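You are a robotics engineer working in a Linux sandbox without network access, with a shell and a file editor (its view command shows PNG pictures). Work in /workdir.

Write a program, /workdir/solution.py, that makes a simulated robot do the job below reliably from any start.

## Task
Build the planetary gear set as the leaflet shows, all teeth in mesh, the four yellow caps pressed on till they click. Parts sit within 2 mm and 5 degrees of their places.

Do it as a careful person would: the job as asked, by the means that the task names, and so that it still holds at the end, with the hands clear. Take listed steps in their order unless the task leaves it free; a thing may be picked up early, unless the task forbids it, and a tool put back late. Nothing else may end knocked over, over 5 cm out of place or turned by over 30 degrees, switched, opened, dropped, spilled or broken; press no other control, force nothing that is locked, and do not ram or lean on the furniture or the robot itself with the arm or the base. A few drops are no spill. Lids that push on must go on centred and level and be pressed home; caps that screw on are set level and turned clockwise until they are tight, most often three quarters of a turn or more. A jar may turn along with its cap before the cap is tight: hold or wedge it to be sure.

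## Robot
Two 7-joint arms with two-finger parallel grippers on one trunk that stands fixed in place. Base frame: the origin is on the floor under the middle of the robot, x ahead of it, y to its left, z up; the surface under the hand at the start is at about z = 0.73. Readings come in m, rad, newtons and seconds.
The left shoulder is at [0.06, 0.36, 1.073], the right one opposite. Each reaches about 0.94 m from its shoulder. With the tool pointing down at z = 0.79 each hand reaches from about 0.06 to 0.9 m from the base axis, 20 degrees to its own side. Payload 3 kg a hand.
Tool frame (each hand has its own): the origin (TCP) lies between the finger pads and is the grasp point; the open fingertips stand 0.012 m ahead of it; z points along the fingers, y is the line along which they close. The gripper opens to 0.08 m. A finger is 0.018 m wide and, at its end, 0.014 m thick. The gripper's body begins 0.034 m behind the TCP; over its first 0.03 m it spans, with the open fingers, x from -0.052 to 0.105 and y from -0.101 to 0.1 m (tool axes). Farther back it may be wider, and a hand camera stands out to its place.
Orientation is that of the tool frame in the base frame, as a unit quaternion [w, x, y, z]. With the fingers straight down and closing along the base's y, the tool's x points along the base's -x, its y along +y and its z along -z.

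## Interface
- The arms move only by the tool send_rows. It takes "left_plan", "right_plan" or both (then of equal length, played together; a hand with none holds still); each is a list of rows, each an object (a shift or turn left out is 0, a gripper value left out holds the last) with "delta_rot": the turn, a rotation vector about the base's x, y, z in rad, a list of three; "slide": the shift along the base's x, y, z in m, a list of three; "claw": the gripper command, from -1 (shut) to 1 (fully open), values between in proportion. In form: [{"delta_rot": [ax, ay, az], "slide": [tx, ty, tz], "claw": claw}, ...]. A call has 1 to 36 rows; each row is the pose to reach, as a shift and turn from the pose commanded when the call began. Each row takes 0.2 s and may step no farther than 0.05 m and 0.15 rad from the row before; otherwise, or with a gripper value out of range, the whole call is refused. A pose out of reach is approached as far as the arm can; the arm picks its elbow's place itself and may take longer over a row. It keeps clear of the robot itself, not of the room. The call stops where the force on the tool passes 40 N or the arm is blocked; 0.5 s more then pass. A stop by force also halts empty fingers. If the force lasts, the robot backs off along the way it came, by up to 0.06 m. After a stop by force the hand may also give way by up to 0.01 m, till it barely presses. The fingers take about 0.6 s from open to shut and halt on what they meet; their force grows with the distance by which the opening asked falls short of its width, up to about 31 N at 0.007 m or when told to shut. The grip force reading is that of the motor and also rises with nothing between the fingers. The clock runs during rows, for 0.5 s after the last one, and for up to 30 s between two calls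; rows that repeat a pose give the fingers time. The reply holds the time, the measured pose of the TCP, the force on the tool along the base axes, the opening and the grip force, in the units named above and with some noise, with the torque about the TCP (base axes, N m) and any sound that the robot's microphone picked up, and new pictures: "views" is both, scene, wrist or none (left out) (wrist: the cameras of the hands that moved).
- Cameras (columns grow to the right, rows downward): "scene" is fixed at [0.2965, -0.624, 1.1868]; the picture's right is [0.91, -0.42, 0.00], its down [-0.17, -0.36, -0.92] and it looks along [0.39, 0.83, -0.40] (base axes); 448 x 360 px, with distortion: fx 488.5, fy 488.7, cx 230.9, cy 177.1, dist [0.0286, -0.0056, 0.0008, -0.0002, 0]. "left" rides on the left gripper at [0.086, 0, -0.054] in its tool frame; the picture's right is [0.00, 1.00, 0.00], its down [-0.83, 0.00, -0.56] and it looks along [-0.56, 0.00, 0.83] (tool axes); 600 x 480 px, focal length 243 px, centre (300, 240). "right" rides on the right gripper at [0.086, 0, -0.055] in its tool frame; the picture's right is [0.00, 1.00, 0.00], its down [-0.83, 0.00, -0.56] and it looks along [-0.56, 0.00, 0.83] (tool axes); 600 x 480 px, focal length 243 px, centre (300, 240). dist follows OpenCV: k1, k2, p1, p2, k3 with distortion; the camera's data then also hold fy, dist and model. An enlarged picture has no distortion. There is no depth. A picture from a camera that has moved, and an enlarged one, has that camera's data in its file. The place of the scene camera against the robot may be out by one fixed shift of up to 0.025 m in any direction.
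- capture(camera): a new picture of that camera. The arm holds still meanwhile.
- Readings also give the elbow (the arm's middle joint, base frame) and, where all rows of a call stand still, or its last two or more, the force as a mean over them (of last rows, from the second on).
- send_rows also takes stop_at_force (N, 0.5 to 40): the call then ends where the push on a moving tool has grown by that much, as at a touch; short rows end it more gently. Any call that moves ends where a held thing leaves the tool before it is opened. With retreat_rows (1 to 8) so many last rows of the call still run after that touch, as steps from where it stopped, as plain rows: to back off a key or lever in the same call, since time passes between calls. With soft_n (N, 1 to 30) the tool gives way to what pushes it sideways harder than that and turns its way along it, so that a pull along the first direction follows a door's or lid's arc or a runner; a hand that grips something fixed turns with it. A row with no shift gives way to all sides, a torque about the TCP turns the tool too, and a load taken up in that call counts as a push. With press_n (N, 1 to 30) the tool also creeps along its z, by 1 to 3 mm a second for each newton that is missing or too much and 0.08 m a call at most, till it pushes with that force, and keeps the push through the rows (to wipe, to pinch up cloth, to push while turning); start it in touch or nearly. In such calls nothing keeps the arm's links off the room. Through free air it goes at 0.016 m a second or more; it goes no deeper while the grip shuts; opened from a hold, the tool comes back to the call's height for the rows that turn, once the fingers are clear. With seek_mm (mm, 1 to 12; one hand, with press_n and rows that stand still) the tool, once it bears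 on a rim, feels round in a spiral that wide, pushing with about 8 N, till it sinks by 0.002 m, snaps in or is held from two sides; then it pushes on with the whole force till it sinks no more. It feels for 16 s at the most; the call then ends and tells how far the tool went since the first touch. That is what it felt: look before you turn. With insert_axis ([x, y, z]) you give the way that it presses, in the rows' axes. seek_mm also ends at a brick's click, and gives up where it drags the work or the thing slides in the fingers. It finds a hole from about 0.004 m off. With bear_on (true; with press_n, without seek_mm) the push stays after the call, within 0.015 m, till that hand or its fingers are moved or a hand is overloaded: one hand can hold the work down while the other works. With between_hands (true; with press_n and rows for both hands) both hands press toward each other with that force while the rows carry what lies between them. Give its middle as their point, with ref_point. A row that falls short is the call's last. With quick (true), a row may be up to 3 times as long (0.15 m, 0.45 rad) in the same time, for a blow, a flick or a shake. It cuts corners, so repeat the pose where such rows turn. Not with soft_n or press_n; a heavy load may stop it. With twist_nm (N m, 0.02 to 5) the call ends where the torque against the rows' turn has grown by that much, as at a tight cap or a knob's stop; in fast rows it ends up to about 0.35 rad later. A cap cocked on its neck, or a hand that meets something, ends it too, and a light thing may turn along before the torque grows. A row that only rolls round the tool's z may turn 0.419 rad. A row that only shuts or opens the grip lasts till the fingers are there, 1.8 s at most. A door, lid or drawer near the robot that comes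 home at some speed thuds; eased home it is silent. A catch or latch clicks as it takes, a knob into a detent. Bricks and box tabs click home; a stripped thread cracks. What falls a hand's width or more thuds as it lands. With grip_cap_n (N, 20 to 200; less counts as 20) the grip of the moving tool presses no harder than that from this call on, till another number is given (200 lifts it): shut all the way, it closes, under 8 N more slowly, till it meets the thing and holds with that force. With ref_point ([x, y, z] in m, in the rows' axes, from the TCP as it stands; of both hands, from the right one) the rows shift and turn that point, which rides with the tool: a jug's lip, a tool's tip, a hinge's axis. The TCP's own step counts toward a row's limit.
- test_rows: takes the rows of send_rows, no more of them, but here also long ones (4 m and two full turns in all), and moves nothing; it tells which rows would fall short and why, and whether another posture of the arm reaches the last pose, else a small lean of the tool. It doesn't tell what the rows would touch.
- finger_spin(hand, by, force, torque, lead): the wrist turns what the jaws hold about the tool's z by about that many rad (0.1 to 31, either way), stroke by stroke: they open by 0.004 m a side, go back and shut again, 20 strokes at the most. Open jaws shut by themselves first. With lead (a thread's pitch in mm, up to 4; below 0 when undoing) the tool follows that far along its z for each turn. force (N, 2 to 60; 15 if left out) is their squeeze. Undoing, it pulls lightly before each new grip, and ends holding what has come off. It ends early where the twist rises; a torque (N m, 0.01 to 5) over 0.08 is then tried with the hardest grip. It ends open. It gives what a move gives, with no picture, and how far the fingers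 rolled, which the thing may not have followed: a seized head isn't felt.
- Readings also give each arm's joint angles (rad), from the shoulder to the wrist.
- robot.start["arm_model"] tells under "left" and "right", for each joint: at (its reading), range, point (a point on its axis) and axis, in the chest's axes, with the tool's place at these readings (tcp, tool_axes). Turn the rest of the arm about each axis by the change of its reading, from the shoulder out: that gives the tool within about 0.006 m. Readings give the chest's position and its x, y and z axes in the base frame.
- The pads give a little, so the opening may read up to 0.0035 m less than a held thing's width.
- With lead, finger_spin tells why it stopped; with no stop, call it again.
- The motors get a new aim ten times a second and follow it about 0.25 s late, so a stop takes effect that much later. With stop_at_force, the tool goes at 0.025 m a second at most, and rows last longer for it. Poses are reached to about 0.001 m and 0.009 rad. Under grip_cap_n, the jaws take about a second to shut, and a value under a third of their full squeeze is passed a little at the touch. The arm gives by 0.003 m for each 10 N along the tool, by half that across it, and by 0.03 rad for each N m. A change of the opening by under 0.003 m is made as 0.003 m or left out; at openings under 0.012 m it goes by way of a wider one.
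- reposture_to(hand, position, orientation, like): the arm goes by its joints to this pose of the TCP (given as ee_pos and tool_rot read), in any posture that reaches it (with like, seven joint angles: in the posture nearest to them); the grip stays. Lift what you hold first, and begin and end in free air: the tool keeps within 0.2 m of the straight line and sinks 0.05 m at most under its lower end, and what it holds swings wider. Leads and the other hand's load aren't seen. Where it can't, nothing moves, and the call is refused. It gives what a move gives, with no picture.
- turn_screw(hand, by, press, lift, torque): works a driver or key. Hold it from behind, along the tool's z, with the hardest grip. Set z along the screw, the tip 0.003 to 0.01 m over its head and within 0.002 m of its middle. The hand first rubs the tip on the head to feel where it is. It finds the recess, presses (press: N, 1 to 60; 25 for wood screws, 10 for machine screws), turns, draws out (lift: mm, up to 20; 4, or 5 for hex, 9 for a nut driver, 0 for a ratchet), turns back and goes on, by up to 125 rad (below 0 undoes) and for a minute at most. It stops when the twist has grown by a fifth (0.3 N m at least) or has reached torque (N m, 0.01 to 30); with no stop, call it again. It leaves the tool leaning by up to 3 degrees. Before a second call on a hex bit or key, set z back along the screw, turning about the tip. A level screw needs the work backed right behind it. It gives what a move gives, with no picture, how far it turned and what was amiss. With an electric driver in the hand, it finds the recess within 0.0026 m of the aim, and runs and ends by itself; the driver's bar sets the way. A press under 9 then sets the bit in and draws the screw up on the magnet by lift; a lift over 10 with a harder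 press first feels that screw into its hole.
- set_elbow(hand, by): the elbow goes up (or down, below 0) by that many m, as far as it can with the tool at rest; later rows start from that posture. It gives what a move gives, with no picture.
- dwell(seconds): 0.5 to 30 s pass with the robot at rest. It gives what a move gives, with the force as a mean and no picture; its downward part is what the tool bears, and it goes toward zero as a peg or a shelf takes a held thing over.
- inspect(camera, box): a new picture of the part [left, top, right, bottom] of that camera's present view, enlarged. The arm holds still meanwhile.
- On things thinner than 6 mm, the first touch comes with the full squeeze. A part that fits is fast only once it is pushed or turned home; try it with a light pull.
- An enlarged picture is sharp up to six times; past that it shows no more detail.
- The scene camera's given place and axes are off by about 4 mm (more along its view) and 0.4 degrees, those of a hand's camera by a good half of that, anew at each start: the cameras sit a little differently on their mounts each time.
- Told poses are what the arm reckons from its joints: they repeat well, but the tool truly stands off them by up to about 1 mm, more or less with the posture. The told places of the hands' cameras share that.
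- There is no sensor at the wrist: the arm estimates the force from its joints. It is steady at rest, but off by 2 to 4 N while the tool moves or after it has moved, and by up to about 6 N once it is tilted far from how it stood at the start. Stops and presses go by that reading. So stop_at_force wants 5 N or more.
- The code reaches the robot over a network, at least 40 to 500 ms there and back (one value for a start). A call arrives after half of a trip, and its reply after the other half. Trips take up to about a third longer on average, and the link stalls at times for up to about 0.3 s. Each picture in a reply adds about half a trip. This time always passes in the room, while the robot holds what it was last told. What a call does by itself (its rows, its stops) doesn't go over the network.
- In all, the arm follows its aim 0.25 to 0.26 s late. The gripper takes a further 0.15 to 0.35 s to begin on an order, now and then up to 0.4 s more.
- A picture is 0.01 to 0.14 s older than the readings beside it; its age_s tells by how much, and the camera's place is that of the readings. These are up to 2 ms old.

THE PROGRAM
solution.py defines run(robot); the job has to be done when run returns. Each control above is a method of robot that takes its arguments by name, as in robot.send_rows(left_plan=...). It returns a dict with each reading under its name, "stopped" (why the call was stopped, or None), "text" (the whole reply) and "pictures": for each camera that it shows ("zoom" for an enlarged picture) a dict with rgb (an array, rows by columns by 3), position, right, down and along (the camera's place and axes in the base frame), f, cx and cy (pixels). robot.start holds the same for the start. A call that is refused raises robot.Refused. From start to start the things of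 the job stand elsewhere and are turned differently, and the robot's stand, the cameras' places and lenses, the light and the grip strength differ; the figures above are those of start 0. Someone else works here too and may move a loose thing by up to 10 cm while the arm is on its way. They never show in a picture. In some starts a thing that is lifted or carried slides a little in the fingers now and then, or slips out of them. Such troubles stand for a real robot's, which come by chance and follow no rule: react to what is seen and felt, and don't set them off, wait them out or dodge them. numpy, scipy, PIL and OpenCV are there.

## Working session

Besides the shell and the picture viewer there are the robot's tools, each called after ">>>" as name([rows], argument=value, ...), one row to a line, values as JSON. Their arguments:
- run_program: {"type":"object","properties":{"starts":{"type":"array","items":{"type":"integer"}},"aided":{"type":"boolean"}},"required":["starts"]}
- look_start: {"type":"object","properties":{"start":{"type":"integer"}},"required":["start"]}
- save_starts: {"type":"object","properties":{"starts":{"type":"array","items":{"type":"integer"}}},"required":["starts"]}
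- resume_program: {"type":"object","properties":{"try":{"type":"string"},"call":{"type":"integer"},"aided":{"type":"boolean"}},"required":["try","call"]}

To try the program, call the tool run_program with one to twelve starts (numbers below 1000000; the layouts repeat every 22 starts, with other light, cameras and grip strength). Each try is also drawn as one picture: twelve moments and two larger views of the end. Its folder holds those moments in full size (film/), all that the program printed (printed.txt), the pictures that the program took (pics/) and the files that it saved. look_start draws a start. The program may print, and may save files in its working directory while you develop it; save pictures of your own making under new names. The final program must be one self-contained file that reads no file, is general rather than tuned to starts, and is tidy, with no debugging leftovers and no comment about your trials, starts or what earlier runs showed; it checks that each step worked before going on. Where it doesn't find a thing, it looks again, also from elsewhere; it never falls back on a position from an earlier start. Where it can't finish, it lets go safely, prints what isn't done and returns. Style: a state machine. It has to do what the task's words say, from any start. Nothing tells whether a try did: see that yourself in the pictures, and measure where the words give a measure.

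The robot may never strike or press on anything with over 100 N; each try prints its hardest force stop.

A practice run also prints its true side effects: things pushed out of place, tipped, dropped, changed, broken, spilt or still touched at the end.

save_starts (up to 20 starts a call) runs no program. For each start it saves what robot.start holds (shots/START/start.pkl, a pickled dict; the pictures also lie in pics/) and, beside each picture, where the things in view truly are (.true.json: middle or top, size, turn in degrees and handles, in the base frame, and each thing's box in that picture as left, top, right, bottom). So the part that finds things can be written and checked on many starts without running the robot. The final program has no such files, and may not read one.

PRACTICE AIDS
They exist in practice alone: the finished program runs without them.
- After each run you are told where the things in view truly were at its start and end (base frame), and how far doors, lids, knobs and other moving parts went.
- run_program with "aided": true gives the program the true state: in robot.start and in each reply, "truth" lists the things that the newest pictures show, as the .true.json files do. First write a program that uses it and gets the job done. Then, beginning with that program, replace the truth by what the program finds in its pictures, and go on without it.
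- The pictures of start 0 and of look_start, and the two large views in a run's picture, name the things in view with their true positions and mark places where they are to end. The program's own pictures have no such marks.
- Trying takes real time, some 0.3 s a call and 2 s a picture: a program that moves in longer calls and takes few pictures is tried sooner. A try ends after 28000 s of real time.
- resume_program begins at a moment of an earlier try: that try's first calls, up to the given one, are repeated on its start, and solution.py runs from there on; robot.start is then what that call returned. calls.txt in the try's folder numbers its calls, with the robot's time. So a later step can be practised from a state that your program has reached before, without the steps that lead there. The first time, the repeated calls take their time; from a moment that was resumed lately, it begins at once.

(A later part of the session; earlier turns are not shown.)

>>> run_program(starts=[0,1,2,3,4,5,6,7,8,9,10,11])

```text
start 0: the program ran to its end; ended at 980 s after 622 calls; force stops 0; side effects: none; picture: runs/040_start0/film.png
truly, at the start (base frame, m): planet carrier middle [0.707, 0.18, 0.77], turned -84.0 degrees; thrust ring middle [0.636, 0.339, 0.749], turned -87.0 degrees; sun gear middle [0.605, 0.587, 0.75], turned 36.0 degrees; ring gear middle [0.786, 0.506, 0.754], turned 96.0 degrees; carrier plate middle [0.792, 0.345, 0.746], turned 98.0 degrees; pilot bearing middle [0.577, 0.516, 0.744], turned 129.0 degrees; flanged bush middle [0.821, 0.04, 0.748], turned 78.0 degrees; planet gear middle [0.627, 0.059, 0.746], turned -87.0 degrees; flanged bush middle [0.672, -0.07, 0.748], turned 6.0 degrees; planet gear middle [0.827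, -0.017, 0.746], turned 111.0 degrees; flanged bush middle [0.576, -0.116, 0.739], turned -18.0 degrees; planet gear middle [0.811, -0.12, 0.746], turned -20.0 degrees; flanged bush middle [0.74, -0.219, 0.739], turned 175.0 degrees; planet gear middle [0.76, 0.07, 0.744], turned -171.0 degrees; retaining cap middle [0.752, -0.022, 0.745], turned 95.0 degrees; retaining cap middle [0.763, -0.149, 0.745], turned -30.0 degrees
truly, at the end (base frame, m): planet carrier middle [0.707, 0.18, 0.77], turned -84.0 degrees; thrust ring middle [0.707, 0.18, 0.764], turned -156.0 degrees; sun gear middle [0.707, 0.18, 0.781], turned -81.0 degrees; ring gear middle [0.706, 0.18, 0.777], turned 46.0 degrees; carrier plate middle [0.707, 0.18, 0.788], turned 96.0 degrees; pilot bearing middle [0.707, 0.18, 0.802], turned 78.0 degrees; flanged bush middle [0.737, 0.183, 0.771], turned -46.0 degrees; planet gear middle [0.71, 0.15, 0.773], turned -151.0 degrees; flanged bush middle [0.71, 0.15, 0.771], turned -23.0 degrees; planet gear middle [0.736, 0.183, 0.773], turned 170.0 degrees; flanged bush middle [0.704, 0.21, 0.771], turned -74.0 degrees; planet gear middle [0.704, 0.209, 0.773], turned -22.0 degrees; flanged bush middle [0.677, 0.177, 0.771], turned 128.0 degrees; planet gear middle [0.677, 0.177, 0.773], turned 119.0 degrees; retaining cap middle [0.737, 0.183, 0.792], turned 125.0 degrees; retaining cap middle [0.71, 0.15, 0.792], turned -53.0 degrees
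FAULTS ring@top sun@top thrust@top 0
DROP thrust on top at 3.5 mm
Trouble: forced drop
DROP sun on top at 2.3 mm
Trouble: forced drop
DROP ring on top at 4.6 mm
Trouble: forced drop
The gear set is built.

start 1: the program ran to its end; ended at 1417 s after 838 calls; force stops 0; side effects: none; picture: runs/040_start1/film.png
truly, at the start (base frame, m): planet carrier middle [0.67, 0.085, 0.77], turned -90.0 degrees; thrust ring middle [0.641, 0.242, 0.749], turned -89.0 degrees; sun gear middle [0.715, 0.192, 0.75], turned 103.0 degrees; ring gear middle [0.81, 0.422, 0.754], turned 1.0 degrees; carrier plate middle [0.804, 0.292, 0.746], turned -100.0 degrees; pilot bearing middle [0.583, 0.393, 0.742], turned -57.0 degrees; flanged bush middle [0.822, -0.269, 0.748], turned 14.0 degrees; planet gear middle [0.579, -0.098, 0.742], turned 127.0 degrees; flanged bush middle [0.792, -0.057, 0.748], turned 2.0 degrees; planet gear middle [0.576, -0.251, 0.742], turned -105.0 degrees; flanged bush middle [0.758, -0.226, 0.748], turned -166.0 degrees; planet gear middle [0.591, -0.028, 0.743], turned 83.0 degrees; flanged bush middle [0.827, -0.155, 0.748], turned 27.0 degrees; planet gear middle [0.723, -0.299, 0.746], turned -104.0 degrees; retaining cap middle [0.605, -0.338, 0.736], turned -59.0 degrees; retaining cap middle [0.757, -0.077, 0.745], turned -36.0 degrees
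truly, at the end (base frame, m): planet carrier middle [0.67, 0.085, 0.77], turned -90.0 degrees; thrust ring middle [0.67, 0.085, 0.764], turned -126.0 degrees; sun gear middle [0.67, 0.085, 0.781], turned 141.0 degrees; ring gear middle [0.67, 0.086, 0.777], turned -43.0 degrees; carrier plate middle [0.67, 0.085, 0.788], turned 180.0 degrees; pilot bearing middle [0.583, 0.393, 0.742], turned -56.0 degrees; flanged bush middle [0.64, 0.085, 0.771], turned 20.0 degrees; planet gear middle [0.64, 0.086, 0.773], turned 135.0 degrees; flanged bush middle [0.67, 0.115, 0.771], turned 54.0 degrees; planet gear middle [0.67, 0.115, 0.773], turned -5.0 degrees; flanged bush middle [0.7, 0.085, 0.771], turned -164.0 degrees; planet gear middle [0.67, 0.055, 0.773], turned 69.0 degrees; flanged bush middle [0.67, 0.055, 0.771], turned 85.0 degrees; planet gear middle [0.7, 0.085, 0.773], turned -96.0 degrees; retaining cap middle [0.67, 0.055, 0.792], turned -151.0 degrees; retaining cap middle [0.7, 0.085, 0.792], turned -49.0 degrees
FAULTS cap@top nopress planet@top 3
DROP planet on top at 4.1 mm
Trouble: forced drop
DROP cap on top at 3.4 mm
Trouble: forced drop
Stuck: no hand can take the cap
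Stuck: no hand can take the cap
Stuck: no hand can take the cap
Stuck: no hand can take the cap
Not finished. Not in place: 1 x cap, 1 x pilot bearing.

start 2: the program ran to its end; ended at 848 s after 576 calls; force stops 0; side effects: none; picture: runs/040_start2/film.png
truly, at the start (base frame, m): planet carrier middle [0.67, 0.035, 0.77], turned -90.0 degrees; thrust ring middle [0.636, 0.2, 0.749], turned -92.0 degrees; sun gear middle [0.834, 0.158, 0.751], turned -71.0 degrees; ring gear middle [0.75, 0.363, 0.754], turned -92.0 degrees; carrier plate middle [0.71, 0.221, 0.746], turned -171.0 degrees; pilot bearing middle [0.605, 0.295, 0.744], turned 174.0 degrees; flanged bush middle [0.68, -0.248, 0.748], turned -102.0 degrees; planet gear middle [0.577, -0.135, 0.742], turned -108.0 degrees; flanged bush middle [0.587, -0.27, 0.748], turned -170.0 degrees; planet gear middle [0.818, -0.242, 0.746], turned 105.0 degrees; flanged bush middle [0.714, -0.144, 0.748], turned 102.0 degrees; planet gear middle [0.742, -0.366, 0.741], turned 35.0 degrees; flanged bush middle [0.679, -0.308, 0.748], turned -115.0 degrees; planet gear middle [0.577, -0.193, 0.743], turned 129.0 degrees; retaining cap middle [0.821, -0.198, 0.745], turned -2.0 degrees; retaining cap middle [0.677, -0.106, 0.745], turned -34.0 degrees
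truly, at the end (base frame, m): planet carrier middle [0.67, 0.035, 0.77], turned -90.0 degrees; thrust ring middle [0.682, 0.05, 0.764], turned 147.0 degrees; sun gear middle [0.834, 0.158, 0.751], turned -71.0 degrees; ring gear middle [0.75, 0.363, 0.754], turned -92.0 degrees; carrier plate middle [0.71, 0.221, 0.746], turned -171.0 degrees; pilot bearing middle [0.605, 0.295, 0.744], turned 174.0 degrees; flanged bush middle [0.68, -0.248, 0.748], turned -102.0 degrees; planet gear middle [0.577, -0.135, 0.742], turned -108.0 degrees; flanged bush middle [0.587, -0.27, 0.748], turned -170.0 degrees; planet gear middle [0.818, -0.242, 0.746], turned 105.0 degrees; flanged bush middle [0.714, -0.144, 0.748], turned 102.0 degrees; planet gear middle [0.742, -0.366, 0.741], turned 35.0 degrees; flanged bush middle [0.679, -0.308, 0.748], turned -115.0 degrees; planet gear middle [0.577, -0.193, 0.743], turned 129.0 degrees; retaining cap middle [0.821, -0.198, 0.745], turned -2.0 degrees; retaining cap middle [0.677, -0.106, 0.745], turned -34.0 degrees
FAULTS bush@top ring@top thrust@top 3
DROP thrust on top at 2.9 mm
Trouble: forced drop
Stuck: no hand can take the thrust ring
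Stuck: no hand can take the thrust ring
Stuck: no hand can take the thrust ring
Stuck: no hand can take the thrust ring
Not finished. Not in place: 1 x thrust ring, 1 x sun gear, 4 x bush, 4 x planet gear, 1 x ring gear, 1 x carri

start 3: the program ran to its end; ended at 874 s after 543 calls; force stops 0; side effects: none; picture: runs/040_start3/film.png
truly, at the start (base frame, m): planet carrier middle [0.578, 0.127, 0.77], turned -16.0 degrees; thrust ring middle [0.587, 0.292, 0.749], turned -92.0 degrees; sun gear middle [0.591, 0.453, 0.754], turned 29.0 degrees; ring gear middle [0.699, 0.487, 0.754], turned 9.0 degrees; carrier plate middle [0.737, 0.258, 0.746], turned 80.0 degrees; pilot bearing middle [0.524, 0.394, 0.739], turned -57.0 degrees; flanged bush middle [0.662, -0.088, 0.748], turned -19.0 degrees; planet gear middle [0.652, -0.152, 0.746], turned 81.0 degrees; flanged bush middle [0.756, -0.244, 0.748], turned -92.0 degrees; planet gear middle [0.787, -0.156, 0.743], turned -171.0 degrees; flanged bush middle [0.529, -0.225, 0.743], turned 51.0 degrees; planet gear middle [0.579, -0.163, 0.746], turned -79.0 degrees; flanged bush middle [0.722, -0.028, 0.748], turned 28.0 degrees; planet gear middle [0.76, 0.029, 0.741], turned -113.0 degrees; retaining cap middle [0.619, 0.014, 0.745], turned 98.0 degrees; retaining cap middle [0.592, -0.054, 0.745], turned -58.0 degrees
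truly, at the end (base frame, m): planet carrier middle [0.578, 0.127, 0.77], turned -16.0 degrees; thrust ring middle [0.578, 0.127, 0.764], turned -41.0 degrees; sun gear middle [0.578, 0.127, 0.781], turned -38.0 degrees; ring gear middle [0.699, 0.487, 0.754], turned 9.0 degrees; carrier plate middle [0.737, 0.258, 0.746], turned 80.0 degrees; pilot bearing middle [0.524, 0.394, 0.739], turned -57.0 degrees; flanged bush middle [0.606, 0.134, 0.77], turned 4.0 degrees; planet gear middle [0.652, -0.152, 0.746], turned 81.0 degrees; flanged bush middle [0.756, -0.244, 0.748], turned -92.0 degrees; planet gear middle [0.787, -0.156, 0.743], turned -171.0 degrees; flanged bush middle [0.529, -0.225, 0.743], turned 51.0 degrees; planet gear middle [0.579, -0.163, 0.746], turned -79.0 degrees; flanged bush middle [0.722, -0.028, 0.748], turned 28.0 degrees; planet gear middle [0.76, 0.029, 0.741], turned -113.0 degrees; retaining cap middle [0.619, 0.014, 0.745], turned 98.0 degrees; retaining cap middle [0.592, -0.054, 0.745], turned -58.0 degrees
FAULTS bush@top nopress thrust@top 0
DROP thrust on top at 2.3 mm
Trouble: forced drop
DROP bush on top at 4.1 mm
Trouble: forced drop
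Stuck: no hand can take the bush
Stuck: no hand can take the bush
Stuck: no hand can take the bush
Stuck: no hand can take the bush
Not finished. Not in place: 4 x bush, 4 x planet gear, 1 x ring gear, 1 x carrier plate, 4 x cap, 1 x pilot be

start 4: the program ran to its end; ended at 1050 s after 683 calls; force stops 0; side effects: none; picture: runs/040_start4/film.png
truly, at the start (base frame, m): planet carrier middle [0.725, 0.079, 0.77], turned -11.0 degrees; thrust ring middle [0.64, 0.24, 0.749], turned -90.0 degrees; sun gear middle [0.84, 0.262, 0.751], turned 104.0 degrees; ring gear middle [0.605, 0.411, 0.754], turned -34.0 degrees; carrier plate middle [0.74, 0.473, 0.746], turned -7.0 degrees; pilot bearing middle [0.834, 0.341, 0.743], turned 176.0 degrees; flanged bush middle [0.575, -0.262, 0.739], turned 78.0 degrees; planet gear middle [0.636, -0.313, 0.743], turned 99.0 degrees; flanged bush middle [0.605, -0.025, 0.743], turned -11.0 degrees; planet gear middle [0.618, -0.14, 0.746], turned -122.0 degrees; flanged bush middle [0.604, -0.09, 0.748], turned -148.0 degrees; planet gear middle [0.843, -0.206, 0.745], turned -34.0 degrees; flanged bush middle [0.694, -0.063, 0.748], turned -18.0 degrees; planet gear middle [0.644, -0.239, 0.746], turned 70.0 degrees; retaining cap middle [0.872, -0.156, 0.738], turned -150.0 degrees; retaining cap middle [0.833, -0.3, 0.745], turned -163.0 degrees
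truly, at the end (base frame, m): planet carrier middle [0.725, 0.079, 0.77], turned -11.0 degrees; thrust ring middle [0.725, 0.079, 0.764], turned -139.0 degrees; sun gear middle [0.725, 0.079, 0.781], turned -12.0 degrees; ring gear middle [0.725, 0.078, 0.777], turned -3.0 degrees; carrier plate middle [0.725, 0.079, 0.788], turned -101.0 degrees; pilot bearing middle [0.725, 0.079, 0.802], turned 179.0 degrees; planet gear middle [0.719, 0.05, 0.773], turned 69.0 degrees; flanged bush middle [0.696, 0.085, 0.771], turned 67.0 degrees; planet gear middle [0.731, 0.108, 0.773], turned -166.0 degrees; flanged bush middle [0.731, 0.108, 0.771], turned 169.0 degrees; planet gear middle [0.696, 0.085, 0.773], turned 109.0 degrees; flanged bush middle [0.754, 0.073, 0.771], turned -10.0 degrees; planet gear middle [0.754, 0.073, 0.773], turned 51.0 degrees; retaining cap middle [0.696, 0.085, 0.792], turned 22.0 degrees; retaining cap middle [0.754, 0.074, 0.792], turned -97.0 degrees; retaining cap middle [0.719, 0.05, 0.792], turned 161.0 degrees
FAULTS cap@top nopress ring@top 3
Trouble: stopped in row 22 (left hand): the held thing left the tool; the commanded pose is now the measured one
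DROP ring on top at 3.8 mm
Trouble: forced drop
DROP cap on top at 1.8 mm
Trouble: forced drop
The gear set is built.

start 5: the program ran to its end; ended at 801 s after 594 calls; force stops 0; side effects: none; picture: runs/040_start5/film.png
truly, at the start (base frame, m): planet carrier middle [0.62, -0.015, 0.77], turned -90.0 degrees; thrust ring middle [0.592, 0.139, 0.749], turned -90.0 degrees; sun gear middle [0.544, 0.329, 0.754], turned 75.0 degrees; ring gear middle [0.701, 0.35, 0.754], turned -74.0 degrees; carrier plate middle [0.758, 0.093, 0.744], turned -8.0 degrees; pilot bearing middle [0.529, 0.131, 0.74], turned -99.0 degrees; flanged bush middle [0.791, -0.361, 0.743], turned -86.0 degrees; planet gear middle [0.677, -0.136, 0.746], turned -104.0 degrees; flanged bush middle [0.77, -0.268, 0.748], turned 19.0 degrees; planet gear middle [0.534, -0.323, 0.744], turned 150.0 degrees; flanged bush middle [0.609, -0.112, 0.738], turned 21.0 degrees; planet gear middle [0.652, -0.351, 0.746], turned 2.0 degrees; flanged bush middle [0.692, -0.295, 0.748], turned 167.0 degrees; planet gear middle [0.664, -0.403, 0.746], turned 136.0 degrees; retaining cap middle [0.777, -0.196, 0.745], turned 25.0 degrees; retaining cap middle [0.583, -0.334, 0.745], turned -150.0 degrees
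truly, at the end (base frame, m): planet carrier middle [0.62, -0.015, 0.77], turned -90.0 degrees; thrust ring middle [0.62, -0.015, 0.764], turned -113.0 degrees; sun gear middle [0.62, -0.015, 0.781], turned 24.0 degrees; ring gear middle [0.62, -0.015, 0.777], turned -116.0 degrees; carrier plate middle [0.62, -0.015, 0.788], turned -91.0 degrees; pilot bearing middle [0.62, -0.015, 0.802], turned -46.0 degrees; planet gear middle [0.62, 0.015, 0.773], turned -27.0 degrees; flanged bush middle [0.65, -0.015, 0.771], turned 26.0 degrees; planet gear middle [0.59, -0.015, 0.773], turned 163.0 degrees; flanged bush middle [0.59, -0.015, 0.771], turned -166.0 degrees; planet gear middle [0.65, -0.015, 0.773], turned 36.0 degrees; planet gear middle [0.62, -0.045, 0.773], turned -133.0 degrees; retaining cap middle [0.62, -0.045, 0.792], turned 98.0 degrees; retaining cap middle [0.62, 0.015, 0.792], turned -64.0 degrees; retaining cap middle [0.65, -0.015, 0.792], turned -56.0 degrees; retaining cap middle [0.59, -0.015, 0.792], turned -76.0 degrees
FAULTS bearing@top cap@top thrust@top 3
DROP thrust on top at 1.9 mm
Trouble: forced drop
DROP cap on top at 1.1 mm
Trouble: forced drop
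DROP bearing on top at 4.4 mm
Trouble: forced drop
The gear set is built.

start 6: the program ran to its end; ended at 1963 s after 1227 calls; force stops 0; side effects: none; picture: runs/040_start6/film.png
truly, at the start (base frame, m): planet carrier middle [0.72, 0.135, 0.77], turned -90.0 degrees; thrust ring middle [0.69, 0.29, 0.749], turned -90.0 degrees; sun gear middle [0.895, 0.462, 0.75], turned -37.0 degrees; ring gear middle [0.792, 0.333, 0.754], turned -12.0 degrees; carrier plate middle [0.646, 0.36, 0.746], turned 177.0 degrees; pilot bearing middle [0.695, 0.54, 0.739], turned -48.0 degrees; flanged bush middle [0.771, -0.078, 0.748], turned 180.0 degrees; planet gear middle [0.646, -0.268, 0.742], turned 85.0 degrees; flanged bush middle [0.746, -0.023, 0.748], turned 129.0 degrees; planet gear middle [0.826, 0.027, 0.742], turned -93.0 degrees; flanged bush middle [0.703, -0.254, 0.748], turned -178.0 degrees; planet gear middle [0.886, -0.094, 0.744], turned -164.0 degrees; flanged bush middle [0.832, -0.266, 0.743], turned -94.0 degrees; planet gear middle [0.627, -0.195, 0.742], turned -157.0 degrees; retaining cap middle [0.662, -0.129, 0.745], turned -23.0 degrees; retaining cap middle [0.695, -0.077, 0.745], turned -34.0 degrees
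truly, at the end (base frame, m): planet carrier middle [0.72, 0.135, 0.77], turned -90.0 degrees; thrust ring middle [0.72, 0.135, 0.764], turned -127.0 degrees; sun gear middle [0.72, 0.135, 0.781], turned -5.0 degrees; ring gear middle [0.72, 0.135, 0.777], turned -55.0 degrees; carrier plate middle [0.72, 0.135, 0.788], turned 90.0 degrees; pilot bearing middle [0.695, 0.54, 0.739], turned -48.0 degrees; flanged bush middle [0.75, 0.135, 0.771], turned -154.0 degrees; planet gear middle [0.69, 0.135, 0.773], turned 150.0 degrees; flanged bush middle [0.72, 0.106, 0.771], turned 86.0 degrees; planet gear middle [0.72, 0.106, 0.773], turned -174.0 degrees; flanged bush middle [0.72, 0.165, 0.771], turned -178.0 degrees; planet gear middle [0.72, 0.165, 0.773], turned -71.0 degrees; flanged bush middle [0.69, 0.135, 0.771], turned 16.0 degrees; planet gear middle [0.75, 0.135, 0.773], turned 171.0 degrees; retaining cap middle [0.75, 0.135, 0.792], turned 27.0 degrees; retaining cap middle [0.72, 0.105, 0.792], turned -53.0 degrees
FAULTS cap@top planet@top ring@top 1
DROP planet on top at 4.0 mm
Trouble: forced drop
DROP ring on top at 2.7 mm
Trouble: forced drop
DROP cap on top at 3.5 mm
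Trouble: forced drop
Stuck: no hand can take the cap
Stuck: no hand can take the cap
Stuck: a cap is missing
Stuck: no hand can take the cap
Not finished. Not in place: 1 x cap, 1 x pilot bearing.

start 7: the program ran to its end; ended at 1071 s after 600 calls; force stops 0; side effects: none; picture: runs/040_start7/film.png
truly, at the start (base frame, m): planet carrier middle [0.681, 0.068, 0.77], turned 12.0 degrees; thrust ring middle [0.591, 0.238, 0.749], turned -91.0 degrees; sun gear middle [0.527, 0.235, 0.75], turned -8.0 degrees; ring gear middle [0.743, 0.408, 0.754], turned -20.0 degrees; carrier plate middle [0.719, 0.243, 0.746], turned 142.0 degrees; pilot bearing middle [0.639, 0.444, 0.744], turned -77.0 degrees; flanged bush middle [0.779, -0.102, 0.748], turned 117.0 degrees; planet gear middle [0.786, -0.215, 0.744], turned 137.0 degrees; flanged bush middle [0.581, -0.101, 0.748], turned 14.0 degrees; planet gear middle [0.546, -0.026, 0.743], turned -144.0 degrees; flanged bush middle [0.627, -0.076, 0.748], turned 61.0 degrees; planet gear middle [0.633, -0.138, 0.746], turned -118.0 degrees; flanged bush middle [0.698, -0.318, 0.739], turned -94.0 degrees; planet gear middle [0.614, -0.254, 0.746], turned -144.0 degrees; retaining cap middle [0.716, -0.007, 0.736], turned 148.0 degrees; retaining cap middle [0.531, -0.313, 0.737], turned 159.0 degrees
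truly, at the end (base frame, m): planet carrier middle [0.681, 0.068, 0.77], turned 12.0 degrees; thrust ring middle [0.681, 0.068, 0.764], turned 169.0 degrees; sun gear middle [0.681, 0.068, 0.781], turned -32.0 degrees; ring gear middle [0.681, 0.069, 0.777], turned -63.0 degrees; carrier plate middle [0.681, 0.069, 0.788], turned 101.0 degrees; pilot bearing middle [0.681, 0.068, 0.802], turned -118.0 degrees; flanged bush middle [0.675, 0.097, 0.771], turned -173.0 degrees; planet gear middle [0.652, 0.062, 0.773], turned 150.0 degrees; flanged bush middle [0.687, 0.039, 0.771], turned 75.0 degrees; planet gear middle [0.675, 0.097, 0.773], turned -118.0 degrees; flanged bush middle [0.71, 0.075, 0.771], turned 94.0 degrees; planet gear middle [0.687, 0.039, 0.773], turned -42.0 degrees; flanged bush middle [0.652, 0.062, 0.771], turned -141.0 degrees; planet gear middle [0.711, 0.075, 0.773], turned -130.0 degrees; retaining cap middle [0.652, 0.062, 0.792], turned 40.0 degrees; retaining cap middle [0.675, 0.098, 0.792], turned 83.0 degrees
FAULTS bush@top plate@top thrust@top 2
DROP thrust on top at 3.0 mm
Trouble: forced drop
DROP bush on top at 2.7 mm
Trouble: forced drop
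DROP plate on top at 4.0 mm
Trouble: forced drop
The gear set is built.

start 8: the program ran to its end; ended at 807 s after 568 calls; force stops 0; side effects: none; picture: runs/040_start8/film.png
truly, at the start (base frame, m): planet carrier middle [0.656, 0.083, 0.77], turned 123.0 degrees; thrust ring middle [0.632, 0.261, 0.749], turned -97.0 degrees; sun gear middle [0.646, 0.416, 0.754], turned 134.0 degrees; ring gear middle [0.834, 0.424, 0.754], turned -92.0 degrees; carrier plate middle [0.783, 0.261, 0.746], turned -102.0 degrees; pilot bearing middle [0.698, 0.319, 0.744], turned -147.0 degrees; flanged bush middle [0.578, -0.31, 0.739], turned 153.0 degrees; planet gear middle [0.822, -0.119, 0.746], turned -47.0 degrees; flanged bush middle [0.627, -0.167, 0.748], turned -24.0 degrees; planet gear middle [0.775, -0.197, 0.746], turned 1.0 degrees; flanged bush middle [0.813, -0.33, 0.738], turned 167.0 degrees; planet gear middle [0.658, -0.052, 0.746], turned 163.0 degrees; flanged bush middle [0.663, -0.294, 0.748], turned -136.0 degrees; planet gear middle [0.814, -0.023, 0.742], turned 71.0 degrees; retaining cap middle [0.634, -0.219, 0.745], turned -47.0 degrees; retaining cap middle [0.723, -0.089, 0.745], turned -171.0 degrees
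truly, at the end (base frame, m): planet carrier middle [0.656, 0.083, 0.77], turned 123.0 degrees; thrust ring middle [0.656, 0.083, 0.764], turned -110.0 degrees; sun gear middle [0.656, 0.083, 0.781], turned 121.0 degrees; ring gear middle [0.655, 0.084, 0.777], turned -115.0 degrees; carrier plate middle [0.656, 0.084, 0.788], turned -147.0 degrees; pilot bearing middle [0.656, 0.083, 0.802], turned -156.0 degrees; flanged bush middle [0.64, 0.109, 0.771], turned -133.0 degrees; planet gear middle [0.672, 0.058, 0.773], turned 58.0 degrees; flanged bush middle [0.672, 0.058, 0.771], turned -72.0 degrees; planet gear middle [0.681, 0.1, 0.773], turned 23.0 degrees; flanged bush middle [0.631, 0.067, 0.771], turned -117.0 degrees; planet gear middle [0.64, 0.109, 0.773], turned 110.0 degrees; flanged bush middle [0.682, 0.1, 0.771], turned -119.0 degrees; planet gear middle [0.631, 0.068, 0.773], turned 69.0 degrees; retaining cap middle [0.631, 0.067, 0.792], turned -21.0 degrees; retaining cap middle [0.64, 0.109, 0.792], turned -78.0 degrees
FAULTS cap@top planet@top plate@top 1
DROP planet on top at 4.5 mm
Trouble: forced drop
Trouble: the planet gear has left the fingers
DROP plate on top at 2.1 mm
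Trouble: forced drop
DROP cap on top at 2.2 mm
Trouble: forced drop
The gear set is built.

start 9: the program ran to its end; ended at 837 s after 546 calls; force stops 0; side effects: none; picture: runs/040_start9/film.png
truly, at the start (base frame, m): planet carrier middle [0.687, 0.044, 0.77], turned -63.0 degrees; thrust ring middle [0.64, 0.19, 0.749], turned -90.0 degrees; sun gear middle [0.702, 0.322, 0.754], turned 106.0 degrees; ring gear middle [0.844, 0.348, 0.752], turned 13.0 degrees; carrier plate middle [0.758, 0.208, 0.746], turned 101.0 degrees; pilot bearing middle [0.617, 0.269, 0.744], turned -12.0 degrees; flanged bush middle [0.764, -0.238, 0.748], turned -82.0 degrees; planet gear middle [0.805, -0.125, 0.746], turned -174.0 degrees; flanged bush middle [0.789, -0.17, 0.748], turned -83.0 degrees; planet gear middle [0.825, -0.269, 0.746], turned 119.0 degrees; flanged bush middle [0.671, -0.223, 0.748], turned 171.0 degrees; planet gear middle [0.611, -0.078, 0.743], turned -105.0 degrees; flanged bush middle [0.576, -0.237, 0.739], turned -170.0 degrees; planet gear middle [0.597, -0.18, 0.746], turned 141.0 degrees; retaining cap middle [0.617, -0.326, 0.745], turned 44.0 degrees; retaining cap middle [0.751, -0.149, 0.745], turned -84.0 degrees
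truly, at the end (base frame, m): planet carrier middle [0.687, 0.044, 0.77], turned -63.0 degrees; thrust ring middle [0.687, 0.044, 0.764], turned -95.0 degrees; sun gear middle [0.687, 0.044, 0.781], turned 94.0 degrees; ring gear middle [0.844, 0.348, 0.752], turned 13.0 degrees; carrier plate middle [0.758, 0.208, 0.746], turned 101.0 degrees; pilot bearing middle [0.617, 0.269, 0.744], turned -12.0 degrees; flanged bush middle [0.7, 0.017, 0.771], turned 7.0 degrees; planet gear middle [0.805, -0.125, 0.746], turned -174.0 degrees; flanged bush middle [0.738, 0.108, 0.738], turned -88.0 degrees; planet gear middle [0.825, -0.269, 0.746], turned 119.0 degrees; flanged bush middle [0.714, 0.058, 0.771], turned -172.0 degrees; planet gear middle [0.611, -0.078, 0.743], turned -105.0 degrees; flanged bush middle [0.674, 0.071, 0.771], turned 152.0 degrees; planet gear middle [0.597, -0.18, 0.746], turned 141.0 degrees; retaining cap middle [0.617, -0.326, 0.745], turned 44.0 degrees; retaining cap middle [0.751, -0.149, 0.745], turned -84.0 degrees
FAULTS bush@top nopress planet@top 2
DROP bush on top at 2.3 mm
Trouble: forced drop
Stuck: no hand can take the bush
Stuck: no hand can take the bush
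Stuck: no hand can take the bush
Stuck: no hand can take the bush
Not finished. Not in place: 1 x bush, 4 x planet gear, 1 x ring gear, 1 x carrier plate, 4 x cap, 1 x pilot be

start 10: the program ran to its end; ended at 1760 s after 1088 calls; force stops 0; side effects: none; picture: runs/040_start10/film.png
truly, at the start (base frame, m): planet carrier middle [0.668, 0.038, 0.77], turned 86.0 degrees; thrust ring middle [0.581, 0.202, 0.749], turned -88.0 degrees; sun gear middle [0.648, 0.246, 0.754], turned 18.0 degrees; ring gear middle [0.756, 0.36, 0.754], turned 14.0 degrees; carrier plate middle [0.536, 0.375, 0.746], turned -57.0 degrees; pilot bearing middle [0.527, 0.212, 0.742], turned -61.0 degrees; flanged bush middle [0.768, -0.249, 0.748], turned -88.0 degrees; planet gear middle [0.604, -0.15, 0.746], turned -130.0 degrees; flanged bush middle [0.757, -0.381, 0.738], turned -7.0 degrees; planet gear middle [0.589, -0.251, 0.746], turned -161.0 degrees; flanged bush middle [0.664, -0.274, 0.748], turned -114.0 degrees; planet gear middle [0.544, -0.134, 0.746], turned 33.0 degrees; flanged bush middle [0.527, -0.373, 0.738], turned -162.0 degrees; planet gear middle [0.656, -0.166, 0.746], turned 100.0 degrees; retaining cap middle [0.716, -0.184, 0.745], turned -75.0 degrees; retaining cap middle [0.739, -0.086, 0.745], turned 176.0 degrees
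truly, at the end (base frame, m): planet carrier middle [0.668, 0.038, 0.77], turned 86.0 degrees; thrust ring middle [0.668, 0.038, 0.764], turned 65.0 degrees; sun gear middle [0.664, 0.031, 0.819], turned -23.0 degrees; ring gear middle [0.757, 0.361, 0.754], turned 14.0 degrees; carrier plate middle [0.536, 0.375, 0.746], turned -57.0 degrees; pilot bearing middle [0.439, 0.178, 0.735], turned -43.0 degrees; flanged bush middle [0.768, -0.249, 0.748], turned -88.0 degrees; planet gear middle [0.604, -0.15, 0.746], turned -130.0 degrees; flanged bush middle [0.757, -0.381, 0.738], turned -7.0 degrees; planet gear middle [0.589, -0.251, 0.746], turned -161.0 degrees; flanged bush middle [0.664, -0.274, 0.748], turned -114.0 degrees; planet gear middle [0.544, -0.134, 0.746], turned 33.0 degrees; flanged bush middle [0.527, -0.373, 0.738], turned -162.0 degrees; planet gear middle [0.656, -0.166, 0.746], turned 100.0 degrees; retaining cap middle [0.716, -0.184, 0.745], turned -75.0 degrees; retaining cap middle [0.739, -0.086, 0.745], turned 176.0 degrees
FAULTS bush@top planet@top sun@top 2
Trouble: stopped in row 3 (left hand): the held thing left the tool; the commanded pose is now the measured one
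Trouble: stopped in row 23 (left hand): the held thing left the tool; the commanded pose is now the measured one
DROP sun on top at 2.3 mm
Trouble: forced drop
Stuck: a sun gear is missing
Stuck: a sun gear is missing
Stuck: a sun gear is missing
Stuck: a sun gear is missing
Not finished. Not in place: 1 x sun gear, 4 x bush, 4 x planet gear, 1 x ring gear, 1 x carrier plate, 4 x cap

start 11: the program ran to its end; ended at 883 s after 576 calls; force stops 0; side effects: none; picture: runs/040_start11/film.png
truly, at the start (base frame, m): planet carrier middle [0.62, 0.085, 0.77], turned -90.0 degrees; thrust ring middle [0.587, 0.271, 0.749], turned -90.0 degrees; sun gear middle [0.66, 0.223, 0.751], turned 170.0 degrees; ring gear middle [0.787, 0.441, 0.753], turned 108.0 degrees; carrier plate middle [0.702, 0.304, 0.746], turned -90.0 degrees; pilot bearing middle [0.543, 0.388, 0.744], turned -122.0 degrees; flanged bush middle [0.791, -0.082, 0.743], turned 109.0 degrees; planet gear middle [0.744, -0.211, 0.746], turned -171.0 degrees; flanged bush middle [0.555, -0.316, 0.739], turned -110.0 degrees; planet gear middle [0.68, -0.316, 0.742], turned -151.0 degrees; flanged bush middle [0.778, -0.317, 0.743], turned 162.0 degrees; planet gear middle [0.533, -0.214, 0.743], turned 1.0 degrees; flanged bush middle [0.744, -0.167, 0.748], turned 98.0 degrees; planet gear middle [0.543, -0.034, 0.744], turned -122.0 degrees; retaining cap middle [0.736, 0.0, 0.736], turned 131.0 degrees; retaining cap middle [0.65, -0.186, 0.745], turned 102.0 degrees
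truly, at the end (base frame, m): planet carrier middle [0.62, 0.085, 0.77], turned -90.0 degrees; thrust ring middle [0.62, 0.085, 0.764], turned -134.0 degrees; sun gear middle [0.62, 0.085, 0.781], turned 179.0 degrees; ring gear middle [0.621, 0.086, 0.777], turned 82.0 degrees; carrier plate middle [0.62, 0.085, 0.788], turned -90.0 degrees; pilot bearing middle [0.62, 0.085, 0.802], turned -171.0 degrees; flanged bush middle [0.62, 0.115, 0.771], turned -177.0 degrees; planet gear middle [0.65, 0.085, 0.773], turned -167.0 degrees; planet gear middle [0.62, 0.055, 0.773], turned -151.0 degrees; flanged bush middle [0.59, 0.085, 0.771], turned -102.0 degrees; planet gear middle [0.62, 0.115, 0.773], turned 102.0 degrees; flanged bush middle [0.65, 0.085, 0.771], turned 75.0 degrees; planet gear middle [0.59, 0.085, 0.773], turned 116.0 degrees; retaining cap middle [0.59, 0.085, 0.792], turned -135.0 degrees; retaining cap middle [0.62, 0.055, 0.792], turned 176.0 degrees; retaining cap middle [0.65, 0.085, 0.792], turned 61.0 degrees
FAULTS nopress planet@top ring@top 1
DROP planet on top at 3.4 mm
Trouble: forced drop
DROP ring on top at 4.0 mm
Trouble: forced drop
NOPRESS
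The gear set is built.
```

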